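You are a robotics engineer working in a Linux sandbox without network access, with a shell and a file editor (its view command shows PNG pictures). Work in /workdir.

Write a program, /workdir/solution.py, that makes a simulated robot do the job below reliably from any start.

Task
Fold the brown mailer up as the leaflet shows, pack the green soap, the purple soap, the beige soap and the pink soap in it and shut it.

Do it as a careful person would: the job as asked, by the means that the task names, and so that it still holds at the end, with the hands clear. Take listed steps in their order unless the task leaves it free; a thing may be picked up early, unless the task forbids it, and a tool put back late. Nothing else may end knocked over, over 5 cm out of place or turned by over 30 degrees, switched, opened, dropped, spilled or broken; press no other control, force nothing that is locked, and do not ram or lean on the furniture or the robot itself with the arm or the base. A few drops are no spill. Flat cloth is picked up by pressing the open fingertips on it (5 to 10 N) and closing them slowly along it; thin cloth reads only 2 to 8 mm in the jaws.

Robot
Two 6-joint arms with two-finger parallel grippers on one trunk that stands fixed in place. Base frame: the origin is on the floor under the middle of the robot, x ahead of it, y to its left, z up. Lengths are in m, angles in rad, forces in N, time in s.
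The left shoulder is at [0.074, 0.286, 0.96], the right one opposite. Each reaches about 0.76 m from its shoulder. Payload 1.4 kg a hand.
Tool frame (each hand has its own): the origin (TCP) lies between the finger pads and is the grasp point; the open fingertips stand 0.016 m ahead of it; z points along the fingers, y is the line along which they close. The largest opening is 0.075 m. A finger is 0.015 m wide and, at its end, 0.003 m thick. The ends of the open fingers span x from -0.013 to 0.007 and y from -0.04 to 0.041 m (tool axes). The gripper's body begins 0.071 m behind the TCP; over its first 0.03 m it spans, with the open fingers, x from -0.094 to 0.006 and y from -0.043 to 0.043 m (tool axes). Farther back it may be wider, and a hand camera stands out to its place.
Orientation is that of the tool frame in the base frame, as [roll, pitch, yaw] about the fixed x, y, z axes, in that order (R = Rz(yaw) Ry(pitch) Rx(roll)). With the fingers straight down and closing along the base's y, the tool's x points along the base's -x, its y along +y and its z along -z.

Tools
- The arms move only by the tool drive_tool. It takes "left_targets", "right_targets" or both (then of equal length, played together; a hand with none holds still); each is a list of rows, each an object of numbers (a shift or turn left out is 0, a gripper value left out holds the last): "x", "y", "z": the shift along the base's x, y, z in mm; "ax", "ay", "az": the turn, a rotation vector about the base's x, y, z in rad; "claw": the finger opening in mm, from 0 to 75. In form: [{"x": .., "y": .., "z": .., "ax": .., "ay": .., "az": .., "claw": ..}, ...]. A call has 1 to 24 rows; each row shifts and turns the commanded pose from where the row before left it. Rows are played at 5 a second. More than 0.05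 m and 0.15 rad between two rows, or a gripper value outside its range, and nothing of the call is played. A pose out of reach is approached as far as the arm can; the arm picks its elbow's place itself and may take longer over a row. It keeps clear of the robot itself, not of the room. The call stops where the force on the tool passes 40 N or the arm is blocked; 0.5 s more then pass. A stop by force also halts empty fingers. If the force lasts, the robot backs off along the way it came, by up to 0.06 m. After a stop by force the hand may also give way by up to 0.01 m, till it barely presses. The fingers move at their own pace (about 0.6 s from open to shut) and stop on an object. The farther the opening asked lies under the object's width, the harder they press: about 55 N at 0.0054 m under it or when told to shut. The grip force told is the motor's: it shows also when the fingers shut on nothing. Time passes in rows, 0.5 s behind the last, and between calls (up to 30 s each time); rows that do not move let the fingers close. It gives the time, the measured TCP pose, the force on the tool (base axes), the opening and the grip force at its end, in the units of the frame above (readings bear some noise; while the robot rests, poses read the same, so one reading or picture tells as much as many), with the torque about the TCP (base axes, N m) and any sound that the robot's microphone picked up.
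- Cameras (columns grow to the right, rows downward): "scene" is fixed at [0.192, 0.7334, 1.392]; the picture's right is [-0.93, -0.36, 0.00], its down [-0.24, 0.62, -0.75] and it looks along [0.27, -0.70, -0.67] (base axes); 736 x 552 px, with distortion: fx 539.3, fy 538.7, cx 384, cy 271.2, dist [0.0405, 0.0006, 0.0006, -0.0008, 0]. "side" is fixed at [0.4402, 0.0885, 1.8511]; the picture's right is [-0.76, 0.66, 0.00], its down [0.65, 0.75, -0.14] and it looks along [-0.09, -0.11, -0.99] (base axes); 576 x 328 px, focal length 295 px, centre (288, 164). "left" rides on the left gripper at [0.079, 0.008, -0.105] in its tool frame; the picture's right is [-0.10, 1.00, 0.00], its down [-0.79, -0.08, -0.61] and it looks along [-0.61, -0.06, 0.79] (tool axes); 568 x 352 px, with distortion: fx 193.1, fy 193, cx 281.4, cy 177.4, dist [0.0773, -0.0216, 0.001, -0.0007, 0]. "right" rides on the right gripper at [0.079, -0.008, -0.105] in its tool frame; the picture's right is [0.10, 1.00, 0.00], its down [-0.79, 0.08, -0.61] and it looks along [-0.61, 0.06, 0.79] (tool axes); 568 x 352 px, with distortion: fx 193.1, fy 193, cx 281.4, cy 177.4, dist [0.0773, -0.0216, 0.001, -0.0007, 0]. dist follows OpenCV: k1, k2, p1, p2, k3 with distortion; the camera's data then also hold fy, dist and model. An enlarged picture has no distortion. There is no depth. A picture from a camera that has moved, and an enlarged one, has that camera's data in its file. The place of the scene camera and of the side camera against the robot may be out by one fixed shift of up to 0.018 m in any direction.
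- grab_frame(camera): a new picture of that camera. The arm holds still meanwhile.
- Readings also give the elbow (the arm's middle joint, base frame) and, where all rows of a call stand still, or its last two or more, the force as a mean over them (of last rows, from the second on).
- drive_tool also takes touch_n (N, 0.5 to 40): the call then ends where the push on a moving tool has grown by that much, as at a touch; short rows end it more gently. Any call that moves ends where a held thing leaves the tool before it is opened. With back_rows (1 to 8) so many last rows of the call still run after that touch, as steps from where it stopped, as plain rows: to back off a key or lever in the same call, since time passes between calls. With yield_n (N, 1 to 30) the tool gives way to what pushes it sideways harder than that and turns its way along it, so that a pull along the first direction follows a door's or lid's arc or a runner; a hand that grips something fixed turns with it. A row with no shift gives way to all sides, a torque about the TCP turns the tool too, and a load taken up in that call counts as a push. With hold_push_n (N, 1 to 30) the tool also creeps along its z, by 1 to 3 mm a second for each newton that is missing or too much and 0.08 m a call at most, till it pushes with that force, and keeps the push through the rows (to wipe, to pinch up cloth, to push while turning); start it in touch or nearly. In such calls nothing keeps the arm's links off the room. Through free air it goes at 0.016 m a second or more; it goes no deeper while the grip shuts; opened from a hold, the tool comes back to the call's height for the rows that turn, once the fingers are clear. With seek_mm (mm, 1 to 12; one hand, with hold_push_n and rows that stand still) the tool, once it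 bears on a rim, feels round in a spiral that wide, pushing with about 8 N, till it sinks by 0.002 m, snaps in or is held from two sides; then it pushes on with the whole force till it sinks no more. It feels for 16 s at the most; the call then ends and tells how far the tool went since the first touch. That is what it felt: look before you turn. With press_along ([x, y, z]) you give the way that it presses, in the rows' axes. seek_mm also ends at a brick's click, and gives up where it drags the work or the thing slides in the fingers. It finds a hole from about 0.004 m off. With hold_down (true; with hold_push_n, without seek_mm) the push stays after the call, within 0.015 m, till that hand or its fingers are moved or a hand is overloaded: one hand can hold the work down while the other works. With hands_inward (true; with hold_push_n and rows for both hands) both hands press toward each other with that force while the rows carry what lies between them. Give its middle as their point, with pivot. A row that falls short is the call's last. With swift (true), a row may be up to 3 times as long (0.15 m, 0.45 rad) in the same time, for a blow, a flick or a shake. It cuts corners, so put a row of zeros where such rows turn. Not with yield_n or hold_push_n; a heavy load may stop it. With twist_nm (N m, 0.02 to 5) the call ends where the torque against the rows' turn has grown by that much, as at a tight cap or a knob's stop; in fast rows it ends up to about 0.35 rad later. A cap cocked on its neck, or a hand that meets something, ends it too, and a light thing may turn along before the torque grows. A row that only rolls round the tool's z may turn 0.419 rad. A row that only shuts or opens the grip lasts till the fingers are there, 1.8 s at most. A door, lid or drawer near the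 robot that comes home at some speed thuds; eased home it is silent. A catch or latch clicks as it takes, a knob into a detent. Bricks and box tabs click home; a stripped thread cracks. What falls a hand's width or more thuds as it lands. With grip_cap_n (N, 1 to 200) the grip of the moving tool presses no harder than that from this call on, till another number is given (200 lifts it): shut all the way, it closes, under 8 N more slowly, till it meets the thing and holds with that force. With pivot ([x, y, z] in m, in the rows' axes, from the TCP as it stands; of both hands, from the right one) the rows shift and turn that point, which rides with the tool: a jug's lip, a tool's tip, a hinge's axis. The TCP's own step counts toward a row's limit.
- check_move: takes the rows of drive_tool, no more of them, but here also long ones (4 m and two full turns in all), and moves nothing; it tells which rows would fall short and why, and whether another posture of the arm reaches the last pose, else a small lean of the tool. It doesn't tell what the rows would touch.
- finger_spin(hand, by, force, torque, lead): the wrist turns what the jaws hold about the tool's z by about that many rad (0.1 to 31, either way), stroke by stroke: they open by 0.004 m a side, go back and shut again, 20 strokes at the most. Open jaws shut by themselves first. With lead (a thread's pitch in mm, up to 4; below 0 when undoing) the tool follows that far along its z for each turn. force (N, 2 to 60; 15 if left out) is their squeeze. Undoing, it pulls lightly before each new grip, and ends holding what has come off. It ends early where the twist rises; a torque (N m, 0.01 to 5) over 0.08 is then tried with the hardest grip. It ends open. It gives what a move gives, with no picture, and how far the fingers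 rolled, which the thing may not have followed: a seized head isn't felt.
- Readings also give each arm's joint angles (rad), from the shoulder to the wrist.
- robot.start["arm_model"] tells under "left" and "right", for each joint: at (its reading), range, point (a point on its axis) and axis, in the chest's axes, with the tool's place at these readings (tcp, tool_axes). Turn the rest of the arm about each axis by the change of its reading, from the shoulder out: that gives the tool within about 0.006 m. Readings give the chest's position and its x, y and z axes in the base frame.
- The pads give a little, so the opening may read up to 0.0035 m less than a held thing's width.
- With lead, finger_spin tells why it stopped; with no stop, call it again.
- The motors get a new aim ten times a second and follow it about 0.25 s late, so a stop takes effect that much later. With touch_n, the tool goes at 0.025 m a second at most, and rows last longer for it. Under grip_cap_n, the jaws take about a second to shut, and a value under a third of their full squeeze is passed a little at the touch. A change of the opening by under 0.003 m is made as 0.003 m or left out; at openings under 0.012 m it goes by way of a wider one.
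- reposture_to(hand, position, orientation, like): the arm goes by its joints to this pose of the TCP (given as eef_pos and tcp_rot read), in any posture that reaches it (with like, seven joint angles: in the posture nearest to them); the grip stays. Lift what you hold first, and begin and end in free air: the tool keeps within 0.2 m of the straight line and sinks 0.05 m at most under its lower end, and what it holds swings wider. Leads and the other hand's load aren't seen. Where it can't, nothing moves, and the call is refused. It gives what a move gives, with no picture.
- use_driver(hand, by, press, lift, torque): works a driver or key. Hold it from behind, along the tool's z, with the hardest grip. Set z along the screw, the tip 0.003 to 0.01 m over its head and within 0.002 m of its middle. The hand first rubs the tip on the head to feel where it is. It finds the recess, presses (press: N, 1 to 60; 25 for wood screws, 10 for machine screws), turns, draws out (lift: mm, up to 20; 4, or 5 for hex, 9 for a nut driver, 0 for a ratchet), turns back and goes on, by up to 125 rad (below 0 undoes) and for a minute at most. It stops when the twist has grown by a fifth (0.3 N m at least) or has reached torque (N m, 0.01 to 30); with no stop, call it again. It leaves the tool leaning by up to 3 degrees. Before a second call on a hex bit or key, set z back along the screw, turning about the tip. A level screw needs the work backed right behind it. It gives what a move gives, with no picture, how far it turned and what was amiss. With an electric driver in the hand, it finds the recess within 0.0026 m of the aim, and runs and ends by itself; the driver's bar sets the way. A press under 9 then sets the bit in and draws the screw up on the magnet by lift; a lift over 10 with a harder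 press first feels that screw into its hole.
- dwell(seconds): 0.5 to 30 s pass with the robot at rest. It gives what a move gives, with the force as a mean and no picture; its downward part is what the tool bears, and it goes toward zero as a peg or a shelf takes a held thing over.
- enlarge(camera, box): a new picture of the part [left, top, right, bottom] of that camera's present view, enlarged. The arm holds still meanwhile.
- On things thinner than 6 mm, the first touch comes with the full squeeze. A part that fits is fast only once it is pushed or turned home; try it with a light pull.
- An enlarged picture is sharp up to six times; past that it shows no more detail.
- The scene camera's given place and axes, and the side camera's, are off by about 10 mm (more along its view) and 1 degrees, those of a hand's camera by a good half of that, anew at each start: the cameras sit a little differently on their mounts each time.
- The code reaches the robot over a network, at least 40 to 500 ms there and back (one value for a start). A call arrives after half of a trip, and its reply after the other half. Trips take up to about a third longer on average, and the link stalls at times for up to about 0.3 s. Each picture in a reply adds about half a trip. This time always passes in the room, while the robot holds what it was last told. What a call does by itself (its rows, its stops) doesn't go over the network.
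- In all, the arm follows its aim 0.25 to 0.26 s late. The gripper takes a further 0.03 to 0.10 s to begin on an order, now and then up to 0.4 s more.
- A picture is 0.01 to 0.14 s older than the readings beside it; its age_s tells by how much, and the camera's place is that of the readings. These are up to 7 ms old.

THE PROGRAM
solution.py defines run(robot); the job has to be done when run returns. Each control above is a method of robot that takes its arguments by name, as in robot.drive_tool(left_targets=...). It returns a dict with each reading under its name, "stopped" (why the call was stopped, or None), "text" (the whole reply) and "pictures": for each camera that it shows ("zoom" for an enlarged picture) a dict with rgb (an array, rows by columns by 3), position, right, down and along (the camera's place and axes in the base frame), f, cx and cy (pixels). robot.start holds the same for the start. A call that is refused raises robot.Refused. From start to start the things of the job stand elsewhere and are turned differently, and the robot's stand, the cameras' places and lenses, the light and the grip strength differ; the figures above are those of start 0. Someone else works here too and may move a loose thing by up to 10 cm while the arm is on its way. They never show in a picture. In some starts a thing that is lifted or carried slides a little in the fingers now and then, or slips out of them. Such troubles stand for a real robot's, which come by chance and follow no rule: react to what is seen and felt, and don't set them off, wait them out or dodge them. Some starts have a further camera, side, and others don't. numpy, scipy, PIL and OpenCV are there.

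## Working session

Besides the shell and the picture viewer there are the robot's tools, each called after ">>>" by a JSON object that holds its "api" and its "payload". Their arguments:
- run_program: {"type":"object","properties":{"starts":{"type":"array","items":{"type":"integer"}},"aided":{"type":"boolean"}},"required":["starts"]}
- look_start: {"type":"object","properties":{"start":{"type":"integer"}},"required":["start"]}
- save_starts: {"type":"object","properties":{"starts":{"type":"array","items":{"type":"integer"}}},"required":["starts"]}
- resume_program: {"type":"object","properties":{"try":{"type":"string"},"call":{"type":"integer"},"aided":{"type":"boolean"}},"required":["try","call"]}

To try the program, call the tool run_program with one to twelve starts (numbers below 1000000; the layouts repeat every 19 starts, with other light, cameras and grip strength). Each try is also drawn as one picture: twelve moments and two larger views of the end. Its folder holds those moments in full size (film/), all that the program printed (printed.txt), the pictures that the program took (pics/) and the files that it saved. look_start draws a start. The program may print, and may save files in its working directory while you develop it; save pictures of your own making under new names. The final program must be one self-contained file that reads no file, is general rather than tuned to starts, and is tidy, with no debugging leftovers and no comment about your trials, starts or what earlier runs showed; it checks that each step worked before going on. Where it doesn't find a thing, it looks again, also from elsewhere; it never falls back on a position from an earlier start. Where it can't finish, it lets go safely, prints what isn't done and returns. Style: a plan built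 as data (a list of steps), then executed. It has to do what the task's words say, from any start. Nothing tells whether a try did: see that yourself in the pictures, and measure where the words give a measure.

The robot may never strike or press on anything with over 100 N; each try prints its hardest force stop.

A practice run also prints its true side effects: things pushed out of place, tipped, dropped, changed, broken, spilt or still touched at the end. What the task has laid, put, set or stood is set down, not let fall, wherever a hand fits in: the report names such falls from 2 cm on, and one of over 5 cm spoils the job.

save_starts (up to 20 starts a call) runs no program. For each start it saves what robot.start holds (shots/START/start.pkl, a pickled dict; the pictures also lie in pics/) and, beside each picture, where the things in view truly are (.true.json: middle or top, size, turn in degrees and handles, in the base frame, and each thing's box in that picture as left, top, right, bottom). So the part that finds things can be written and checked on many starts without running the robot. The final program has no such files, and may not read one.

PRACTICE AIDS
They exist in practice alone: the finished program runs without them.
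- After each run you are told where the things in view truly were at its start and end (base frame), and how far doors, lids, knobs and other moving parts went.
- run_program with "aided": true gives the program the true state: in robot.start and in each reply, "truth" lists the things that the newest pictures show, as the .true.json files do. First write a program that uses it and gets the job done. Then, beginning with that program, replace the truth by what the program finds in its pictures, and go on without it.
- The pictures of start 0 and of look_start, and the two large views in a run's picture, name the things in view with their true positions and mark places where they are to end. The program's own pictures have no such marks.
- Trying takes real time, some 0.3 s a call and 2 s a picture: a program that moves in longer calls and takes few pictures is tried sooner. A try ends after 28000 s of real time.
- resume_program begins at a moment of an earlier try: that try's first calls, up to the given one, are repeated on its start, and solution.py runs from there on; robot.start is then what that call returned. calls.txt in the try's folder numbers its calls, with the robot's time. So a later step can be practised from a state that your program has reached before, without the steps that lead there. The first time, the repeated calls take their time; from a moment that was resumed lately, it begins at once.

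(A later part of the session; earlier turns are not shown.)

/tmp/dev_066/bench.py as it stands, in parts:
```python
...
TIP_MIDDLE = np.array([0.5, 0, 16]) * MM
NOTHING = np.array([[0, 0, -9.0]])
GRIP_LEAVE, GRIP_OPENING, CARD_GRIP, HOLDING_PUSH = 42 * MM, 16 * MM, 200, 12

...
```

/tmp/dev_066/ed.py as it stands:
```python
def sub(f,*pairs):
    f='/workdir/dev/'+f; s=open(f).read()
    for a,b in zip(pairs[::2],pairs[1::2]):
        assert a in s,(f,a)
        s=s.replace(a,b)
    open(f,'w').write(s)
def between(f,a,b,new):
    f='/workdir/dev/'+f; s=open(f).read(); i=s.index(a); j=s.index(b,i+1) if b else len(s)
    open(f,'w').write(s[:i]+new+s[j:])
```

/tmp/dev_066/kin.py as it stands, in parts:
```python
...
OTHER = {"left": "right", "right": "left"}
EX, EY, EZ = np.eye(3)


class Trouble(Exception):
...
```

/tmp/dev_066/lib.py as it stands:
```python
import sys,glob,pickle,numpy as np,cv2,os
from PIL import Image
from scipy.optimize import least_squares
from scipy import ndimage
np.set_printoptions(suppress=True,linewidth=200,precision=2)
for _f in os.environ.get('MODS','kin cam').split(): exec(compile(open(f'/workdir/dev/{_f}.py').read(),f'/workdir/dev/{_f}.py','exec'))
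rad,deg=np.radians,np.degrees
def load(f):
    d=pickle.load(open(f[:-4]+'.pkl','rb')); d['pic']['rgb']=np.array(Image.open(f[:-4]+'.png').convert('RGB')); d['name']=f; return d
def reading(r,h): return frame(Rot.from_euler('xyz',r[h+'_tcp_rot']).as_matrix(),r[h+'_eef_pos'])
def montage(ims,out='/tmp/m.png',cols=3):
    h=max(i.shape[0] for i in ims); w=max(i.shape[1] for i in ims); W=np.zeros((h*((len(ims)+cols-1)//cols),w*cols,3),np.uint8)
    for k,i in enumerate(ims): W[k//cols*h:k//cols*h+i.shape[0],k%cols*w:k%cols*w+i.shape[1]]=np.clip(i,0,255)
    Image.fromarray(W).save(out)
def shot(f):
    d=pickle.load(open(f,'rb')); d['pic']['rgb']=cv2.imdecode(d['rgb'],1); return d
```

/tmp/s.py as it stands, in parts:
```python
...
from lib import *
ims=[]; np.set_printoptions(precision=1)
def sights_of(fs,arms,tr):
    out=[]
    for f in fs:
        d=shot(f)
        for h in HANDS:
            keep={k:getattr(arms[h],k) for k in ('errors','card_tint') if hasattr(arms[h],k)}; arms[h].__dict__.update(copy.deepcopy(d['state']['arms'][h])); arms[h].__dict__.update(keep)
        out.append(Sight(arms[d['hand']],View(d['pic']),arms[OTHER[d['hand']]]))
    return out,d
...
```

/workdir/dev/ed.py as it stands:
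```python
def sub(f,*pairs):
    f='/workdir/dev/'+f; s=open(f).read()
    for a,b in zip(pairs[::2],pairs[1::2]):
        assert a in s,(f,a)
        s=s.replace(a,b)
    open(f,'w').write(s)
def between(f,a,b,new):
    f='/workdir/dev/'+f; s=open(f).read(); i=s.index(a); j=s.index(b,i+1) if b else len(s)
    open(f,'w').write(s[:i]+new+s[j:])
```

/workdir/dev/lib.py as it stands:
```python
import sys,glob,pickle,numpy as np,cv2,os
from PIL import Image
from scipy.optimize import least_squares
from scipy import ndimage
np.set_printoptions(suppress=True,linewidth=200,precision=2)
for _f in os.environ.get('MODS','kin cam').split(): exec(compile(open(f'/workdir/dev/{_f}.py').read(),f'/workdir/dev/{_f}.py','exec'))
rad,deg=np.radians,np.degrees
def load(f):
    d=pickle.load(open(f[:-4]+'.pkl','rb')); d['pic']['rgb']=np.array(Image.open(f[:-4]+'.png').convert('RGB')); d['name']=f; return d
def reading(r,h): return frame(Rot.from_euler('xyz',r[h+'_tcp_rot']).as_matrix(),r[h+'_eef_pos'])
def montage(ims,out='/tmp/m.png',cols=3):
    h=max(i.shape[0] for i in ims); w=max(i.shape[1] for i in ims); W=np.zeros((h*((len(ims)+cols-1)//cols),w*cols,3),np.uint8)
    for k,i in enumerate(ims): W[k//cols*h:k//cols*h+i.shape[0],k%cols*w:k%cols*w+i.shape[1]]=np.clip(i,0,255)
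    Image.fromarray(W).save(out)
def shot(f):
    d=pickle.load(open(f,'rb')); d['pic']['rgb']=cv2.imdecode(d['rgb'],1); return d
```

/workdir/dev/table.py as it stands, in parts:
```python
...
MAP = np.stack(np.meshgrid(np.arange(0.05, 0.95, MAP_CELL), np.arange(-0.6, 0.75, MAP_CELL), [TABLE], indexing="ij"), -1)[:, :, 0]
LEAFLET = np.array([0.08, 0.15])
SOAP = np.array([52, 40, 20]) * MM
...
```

```bash
cd /workdir; sed -i "s/arms\[h\].__dict__.update(keep)/arms[h].__dict__.update(keep); arms[h].load=None/; s/^ims=\[\]; np.set/NOTHING=np.array([[0,0,-9.]]); ims=[]; np.set/" /tmp/s.py; python3 /tmp/s.py | grep blank
```

```text
Traceback (most recent call last):
  File "/tmp/s.py", line 14, in <module>
    sights_of(fs[5:6],arms,None); tr=Tracker(arms); t0=time.time()
    ~~~~~~~~~^^^^^^^^^^^^^^^^^^^
  File "/tmp/s.py", line 10, in sights_of
    out.append(Sight(arms[d['hand']],View(d['pic']),arms[OTHER[d['hand']]]))
               ~~~~~^^^^^^^^^^^^^^^^^^^^^^^^^^^^^^^^^^^^^^^^^^^^^^^^^^^^^^^
  File "/workdir/dev/track.py", line 68, in __init__
    own = np.vstack([shape(arm.opening).skin, apply(arm.load.held @ frame(rot(-EZ * arm.load.turn)), SOAP_SKIN) if arm.load else NOTHING])
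                                                                                                                                 ^^^^^^^
NameError: name 'NOTHING' is not defined
```

```bash
cd /workdir; python3 - <<'E'
import sys; sys.path.insert(0,'/workdir/dev')
from ed import *
sub('bench.py','NOTHING = np.array([[0, 0, -9.0]])\n','')
sub('kin.py','EX, EY, EZ = np.eye(3)\n','EX, EY, EZ = np.eye(3)\nNOTHING = np.array([[0, 0, -9.0]])\n')
E
python3 /tmp/s.py | grep blank
```

```text
0 blank [-24. -14.  -6.] [ 8.9 -3.1  1.2] 0.99 0.97 [[0.0, -0.0], [-0.0, 0.0]] 0.9s
1 blank [-2. 13.  1.] [-3.6  0.5  0. ] 0.99 0.98 [[-0.0, 0.0], [-0.0, -0.0]] 0.7s
6 blank [21. -6.  1.] [-1.1 -3.  -0.7] 0.98 0.99 [[-0.0, -0.0], [-0.0, -0.0]] 0.9s
7 blank [-26.  17.   1.] [ 7.7 -8.5  1.1] 0.99 0.95 [[0.0, 0.0], [0.0, 0.0]] 0.6s
12 blank [-16. -14.  -2.] [ 8.2 -4.3  0.8] 0.98 0.97 [[0.0, 0.0], [0.0, 0.0]] 0.7s
13 blank [13. 16.  2.] [-2.1 -1.8 -0.7] 0.98 0.99 [[-0.0, -0.0], [-0.0, -0.0]] 0.7s
15 blank [-12.  -7.   1.] [ 7.5 -1.3  0.3] 0.98 0.98 [[-0.0, 0.0], [-0.0, -0.0]] 0.7s
```

View /tmp/m.png

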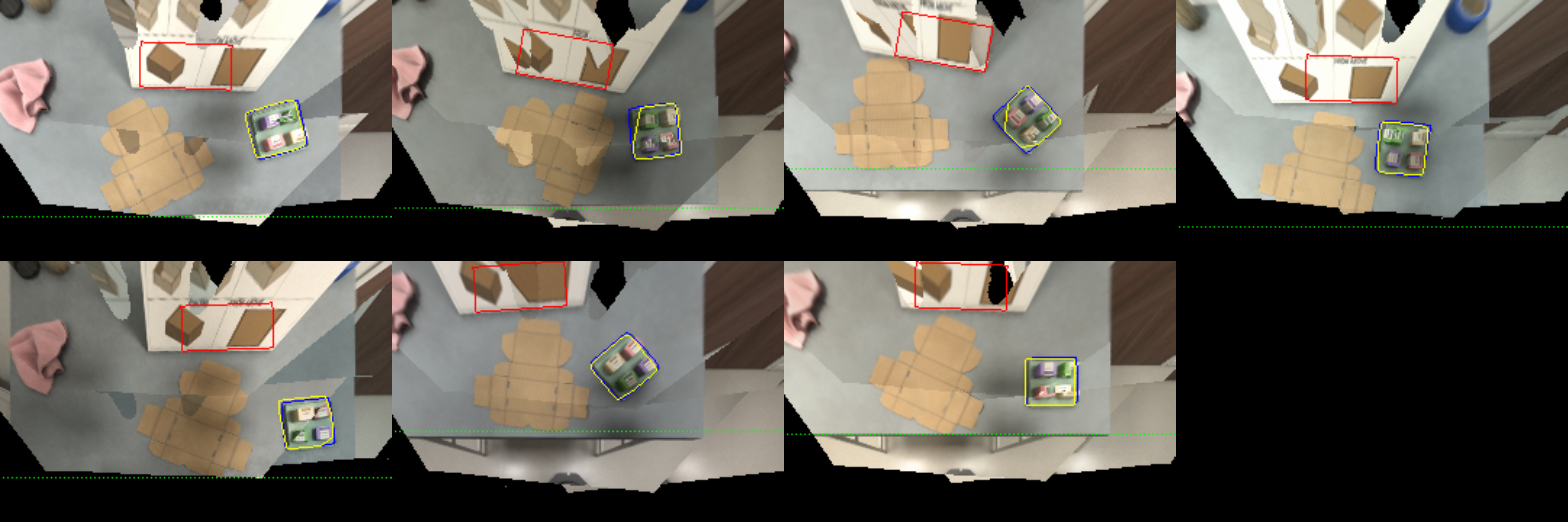

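```bash
cd /workdir; sed -i 's/LEAFLET = np.array(\[0.08, 0.15\])/LEAFLET = np.array([0.08, 0.21])/' dev/table.py; for r in 041 042 043 044 052 055; do d=$(ls -d runs/${r}*|head -1); echo "## $d"; grep -v "probe\|arrive\|look\|settle" $d/printed.txt | cut -c1-150 | head -34; done
```

```text
## runs/041_start11
== 3 c76 t0 real0 cpu0 bend back wall 90 70
*s) for s in same] for same in spots],angle*DEG,b.front_holds(),lift and lift*MM)
                                            ~~~~~~^^^^^^^^^^^^^^^^^^^^^^^^^^^^^^^^^^^^^^^^^^^^^^^^^^^^^^^^^^^^^^^^^^^^^^^^^^^^^^^^^^^^^^^^^^^^^^
  File "solution.py", line 1228, in bend
    self.slip_under(work, lift)
    ~~~~~~~~~~~~~~~^^^^^^^^^^^^
  File "solution.py", line 1212, in slip_under
    self.press(hold)
    ~~~~~~~~~~^^^^^^
  File "solution.py", line 1195, in press
    ~~~~~~~~~~~^^^^^^^^
                                                    ~~~~~~~~^^^^^^^^^
  File "solution.py", line 1301, in describe
    R = b.tracker.box()[:3, :3].T @ c.poses()[0][:3, :3]
                                    ^^^^^^^
AttributeError: 'NoneType' object has no attribute 'poses'

== end c94 t152 real57
## runs/042_start11
== 3 c76 t0 real0 cpu0 ear 1
== 4 c155 t240 real141 cpu5 ear -1
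== 5 c247 t379 real288 cpu7 zoom ears
  c249 zoom ears
== 6 c249 t379 real290 cpu8 back
== 7 c289 t447 real368 cpu9 zoom bw
  c290 zoom bw
== end c290 t447 real369
## runs/043_start11
== 7 c289 t0 real0 cpu1 go 0.41 0.05 -90
== 8 c301 t465 real23 cpu1 back
== 9 c313 t486 real49 cpu2 fear right
    return self.tracker.update(arm, self.shoot(arm), guesses)
                                    ~~~~~~~~~~^^^^^
  File "solution.py", line 1331, in shoot
    pickle.dump(dict(pic={k: x for k, x in r['pictures'][arm.hand].items() if k != 'rgb'}, rgb=cv2.imencode('.png', r['pictures'][arm.hand]['rgb'])[1]
    ~~~~~~~~~~~^^^^^^^^^^^^^^^^^^^^^^^^^^^^^^^^^^^^^^^^^^^^^^^^^^^^^^^^^^^^^^^^^^^^^^^^^^^^^^^^^^^^^^^^^^^^^^^^^^^^^^^^^^^^^^^^^^^^^^^^^^^^^^^^^^^^^^^
_pickle.PicklingError: Can't pickle <class '<run_path>.Grip'>: import of module '<run_path>' failed

== end c323 t503 real71
## runs/044_start11
== 9 c313 t0 real0 cpu0 fear right
== 10 c334 t517 real58 cpu3 fear left
== 11 c359 t556 real118 cpu5 outer right
== 12 c388 t602 real200 cpu7 outer left
== end c417 t649 real276
## runs/052_start11
== 0 c467 t0 real0 cpu0 test
<class 'NoneType'>
== 1 c474 t721 real13 cpu2 outer left
== 2 c496 t758 real69 cpu4 roll2 left
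   !! c537 heard: click, click
== 3 c542 t820 real184 cpu7 let_go
== 4 c545 t826 real191 cpu7 zoom r2
  c547 zoom r2 M(401, 56, 741, -91, 0) est[403.8  63.3 -90. ]
== end c547 t826 real192
## runs/055_start11
== 5 c547 t0 real0 cpu2 lockwalls
  c552 survey 0.97 d7.1 fw=90 bw=90 tf=-3(0) rbe=90(90) rfe=90(90) row=90(90) rwtT=84(83) riw=96(96) lbe=90 lfe=90 low=90 lwtT=84(84) liw=96 M(401, 56
== 6 c552 t840 real14 cpu3 wing right 150
  c598 survey 0.98 d11.3 lid=-1(-0) tf=0(-0) rwg=90(90) M(392, 58, 741, -92, 0) est[396.7  59.3 -92.2]
== 7 c598 t904 real148 cpu5 wing left 150
  c645 survey 0.97 d5.1 lid=-0(-0) tf=2(-0) lwg=95(94) M(394, 60, 741, -92, 0) est[399.   61.2 -91.7]
== 8 c645 t970 real274 cpu7 flap
  c661 survey 0.99 d10.2 lid=28(26) tf=29(30) M(402, 63, 741, -92, 0) est[406.3  64.9 -91.2]
== 9 c661 t1007 real328 cpu9 tuck
  c708 survey 0.94 d56.5 lid=50(48) tf=32 M(345, 79, 741, -92, 0) est[349.6  80.  -91.1]
== 10 c708 t1079 real442 cpu15 press_lid
  c720 survey 0.95 d10.4 lid=54 tf=24 M(333, 87, 741, -89, 0) est[337.7  88.1 -89.3]
== end c720 t1096 real468
```

```bash
cd /workdir; cut -c1-200 runs/042_start11/printed.txt | sed -n 1,62p; tail -8 runs/042_start11/solution.py | cut -c1-200 | head -7
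```

```text
== 3 c76 t0 real0 cpu0 ear 1
  c76 arrive l s2.2 z[  0   1 -10] x[  0 -10  -1]
  c79 look l 0.94/136 d3.2 tip[105.5  78.8  18. ] F[ 0.1  0.8 -2.6] fw=83~1(85) rfe=-9~1(-11) M(372, 149, 741, -108, 0) est[ 377.6  149.  -108. ]
  c88 probe up tip[98.5 76.1 16.8] z[ 5.8  0.8 -8.1] w53.2 F[ -2.3   0.4 -16.9] rbe=0~0(41) M(372, 150, 741, -108, 0) est[ 377.6  149.  -108. ]
  c91 look l 0.94/138 d2.8 tip[107.5  72.9   5.7] F[-0.9  0.3  8.2] rbe=15~1(16) M(373, 151, 741, -108, 0) est[ 378.1  151.4 -107.7]
  c91 arrive l s2.2 z[  0   1 -10] x[  0 -10  -1]
  c93 look l 0.95/148 d0.2 tip[103.1  75.1  20.6] F[-0.3 -0.2  8.1]
  c101 probe up tip[86.9 77.1 20.6] z[ 7.1  0.8 -7. ] w54.3 F[ -1.4   1.2 -18. ] M(372, 150, 741, -108, 0) est[ 378.1  151.4 -107.8]
  c104 look l 0.95/146 d0.4 tip[103.1  73.8  19.8] F[-0.5  0.   7.7] M(373, 152, 741, -108, 0) est[ 378.1  151.8 -107.8]
  c104 arrive l s2.2 z[  0   1 -10] x[  0 -10  -1]
  c106 look l 0.95/152 d0.2 tip[103.8  75.5  22.5] F[-0.3  0.1  6.5]
  c114 probe up tip[90.3 77.  21.2] z[ 7.2  0.8 -6.9] w54.9 F[ -2.1   1.1 -18.1] rbe=15~1(28) M(375, 161, 741, -107, 0) est[ 378.2  151.7 -107.8]
  c117 look l 0.94/157 d11.6 tip[114.3  74.1  22.3] F[-0.5 -0.2  7.2] rbe=21~1(20) M(376, 162, 741, -107, 0) est[ 381.2  162.2 -107.4]
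  c117 arrive l s2.2 z[  0   1 -10] x[  0 -10  -1]
  c119 look l 0.96/152 d0.3 tip[100.9  73.3  23.9] F[-0.  -0.5  4.9]
  c127 probe up tip[94.  76.2 20.4] z[ 7.3  0.7 -6.8] w52.1 F[ -4.6  -0.6 -16.3] rbe=20~1(33) M(376, 166, 741, -107, 0) est[ 381.4  162.3 -107.4]
  c130 look l 0.95/168 d9.7 tip[112.5  75.7  28. ] F[-0.6 -0.1  6.7] rbe=29~1(28) M(378, 171, 741, -107, 0) est[ 382.7  171.  -106.7]
  c130 arrive l s2.2 z[  0   1 -10] x[  0 -10  -1]
  c132 look l 0.96/164 d0.2 tip[100.7  71.2  31. ] F[-1.1 -0.2  4.9]
  c140 probe up tip[73.2 77.6  8. ] z[ 7.2  0.8 -6.9] w18.2 F[ -2.5  -0.7 -18.9] rbe=28~1(124)
  c143 look l 0.90/169 d3.1 tip[102.   75.2  34.8] F[-0.3  0.1  6.6] rbe=62~1(64) M(379, 174, 741, -107, 0) est[ 383.6  173.9 -106.6]
  c143 arrive l s2.2 z[  0   0 -10] x[  0 -10   0]
  c145 look l 0.93/200 d0.2 tip[78.5 78.9 63.3] F[-0.  -1.1 -1.3]
  c152 probe up tip[50.2 78.   8.9] z[ 7.  -0.1 -7.1] w22.1 F[ -2.1  -0.3 -21.9] rbe=62~1(146) M(379, 172, 741, -107, 0) est[ 383.5  174.  -106.6]
  c155 look l 0.88/194 d1.0 tip[78.4 75.2 54.7] F[-0.1  0.5  6.4] rbe=76~1(77) M(379, 173, 741, -107, 0) est[ 383.5  173.  -106.7]
== 4 c155 t240 real141 cpu5 ear -1
  c155 arrive l s2.2 z[  0   0 -10] x[  0 -10   0]
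  c157 look l 0.95/134 d2.2 tip[-106.9   75.2   15.9] F[ 0.5 -0.2 -5.6] lfe=0~8(-11)
  c167 probe up tip[-97.   77.8  16.3] z[-5.7 -0.1 -8.2] w57.7 F[  2.2  -0.1 -15.8] lbe=0~0(45) M(380, 175, 741, -107, 0) est[ 383.3  174.2 -106.7]
  c170 look l 0.96/138 d1.1 tip[-105.6   73.9    4.9] F[0.7 0.7 7.9] lbe=17~1(18) M(379, 175, 741, -107, 0) est[ 383.1  175.3 -106.7]
  c170 arrive l s2.2 z[  0   0 -10] x[  0 -10   0]
  c172 look l 0.96/160 d0.1 tip[-105.2   77.7   24.3] F[1.  0.3 6.7]
  c180 probe up tip[-90.2  77.9  19. ] z[-7.2 -0.1 -7. ] w53.2 F[  2.7   0.1 -16.6] lbe=17~1(30) M(375, 167, 741, -108, 0) est[ 383.1  175.3 -106.7]
  c183 look l 0.96/165 d9.1 tip[-115.2   76.4   29.5] F[0.5 0.3 6.5] lbe=25~1(26) M(375, 166, 741, -108, 0) est[ 379.1  168.3 -107.5]
  c183 arrive l s2.2 z[  0   0 -10] x[  0 -10   0]
  c185 look l 0.97/180 d0.6 tip[-103.7   75.1   32.8] F[-0.2  0.5  7.7]
  c193 probe up tip[-83.4  79.2  17.4] z[-7.1 -0.  -7.1] w48.2 F[  2.3  -0.3 -16.5] lbe=25~1(89) M(376, 168, 741, -108, 0) est[ 379.   168.1 -107.6]
  c196 look l 0.94/197 d1.5 tip[-100.    77.3   35.7] F[0.1 0.1 6.7] lbe=42~1(44)
  c196 arrive l s2.2 z[  0   0 -10] x[  0 -10   0]
  c198 look l 0.94/212 d0.3 tip[-95.5  75.8  46.8] F[-0.1  0.6  7.2]
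  c206 probe up tip[-63.7  79.4   8.2] z[-7.  -0.1 -7.1] w22.1 F[  2.   -0.1 -19.9] lbe=42~1(130) M(377, 170, 741, -108, 0) est[ 379.8  169.2 -107.6]
  c209 look l 0.91/208 d1.1 tip[-92.4  79.   46.4] F[0.2 0.5 6.9] lbe=64~1(65) M(377, 168, 741, -108, 0) est[ 380.5  169.9 -107.5]
  c209 arrive l s2.2 z[  0   0 -10] x[  0 -10   0]
  c211 look l 0.91/222 d0.4 tip[-82.2  77.8  58.5] F[ 1.  -0.2  4.2]
  c219 probe up tip[-50.8  79.6   8.3] z[-7.1 -0.1 -7.1] w23.0 F[  2.7  -0.2 -21.4] lbe=64~0(145) M(378, 171, 741, -107, 0) est[ 380.5  169.8 -107.5]
  c222 look l 0.92/212 d1.4 tip[-76.5  77.6  58. ] F[0.  0.5 7.2] lbe=73~1(75) M(377, 170, 741, -108, 0) est[ 381.1  171.  -107.5]
  c222 arrive l s2.2 z[  0   1 -10] x[  0 -10  -1]
  c224 look l 0.93/229 d0.9 tip[-74.6  76.3  63.5] F[0.4 1.2 2.9]
  c232 probe up tip[-47.8  78.4   9.2] z[-7.1  0.8 -7. ] w24.4 F[  1.6  -0.1 -21.2] lbe=73~0(146) M(379, 173, 741, -107, 0) est[ 381.4  171.  -107.4]
  c235 look l 0.91/251 d13.5 tip[-86.3  79.2  64.9] F[-0.1 -0.2  7.6] lbe=61~1(63) M(373, 156, 741, -107, 0) est[ 376.8  158.1 -107.3]
  c235 arrive l s2.2 z[  0   1 -10] x[  0 -10  -1]
  c237 look l 0.91/236 d0.3 tip[-84.1  76.5  60.2] F[-0.   0.9  2.8]
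  c244 probe up tip[-52.2  77.6   8.8] z[-7.1  0.7 -7. ] w23.0 F[  2.6  -0.4 -21.7] lbe=61~1(142) M(374, 158, 741, -107, 0) est[ 376.9  158.  -107.2]
  c247 look l 0.90/231 d0.7 tip[-78.2  78.1  60.1] F[-0.1 -0.1  7.7] lbe=79~1(81) M(373, 157, 741, -107, 0) est[ 376.8  158.5 -107.1]
== 5 c247 t379 real288 cpu7 zoom ears
  c249 zoom ears
== 6 c249 t379 real290 cpu8 back
  c249 arrive l s1.3 z[  2  -1 -10] x[  0 -10   1]
  c251 look l 0.96/182 d0.4 tip[-97.9  93.3  51.7] F[ 1.4 -1.1 -1.1]
  c257 probe twisted tip[-84.3  43.2  39.3] z[ 2.1  7.2 -6.6] w1.4 F[ 0.5  4.6 -6. ] bw=0~0(51) lbe=79~1(76) M(359, 154, 741, -104, 0) est[ 377.1  158.4 -107.1]
  c261 look l 0.72/208 d4.6 tip[-90.1  57.2  63.3] F[-0.8 -2.9  6.3] bw=2~0(20) lbe=79~8(79) M(382, 155, 759, -106, 18) est[ 382.1  157.9 -106.6]
  c261 arrive r s1.2 z[ -2  -1 -10] x[  0 -10   1]
EARS=[Spot(s*x,y) for s in (1,-1) for x,y in ((110,105),(124,98))]
def back(b):
    for k in range(3):
        b.twist(EARS,'back wall',min(b.tracker.folds[2]+55*DEG,92*DEG))
FRONTWALL=(up,FRONT_RIM,82,148,12)
STEPS=[(setup,),FRONTWALL,(zoom,'fw'),(ear,1),(ear,-1),(zoom,'ears'),(back,),(zoom,'bw')]
```

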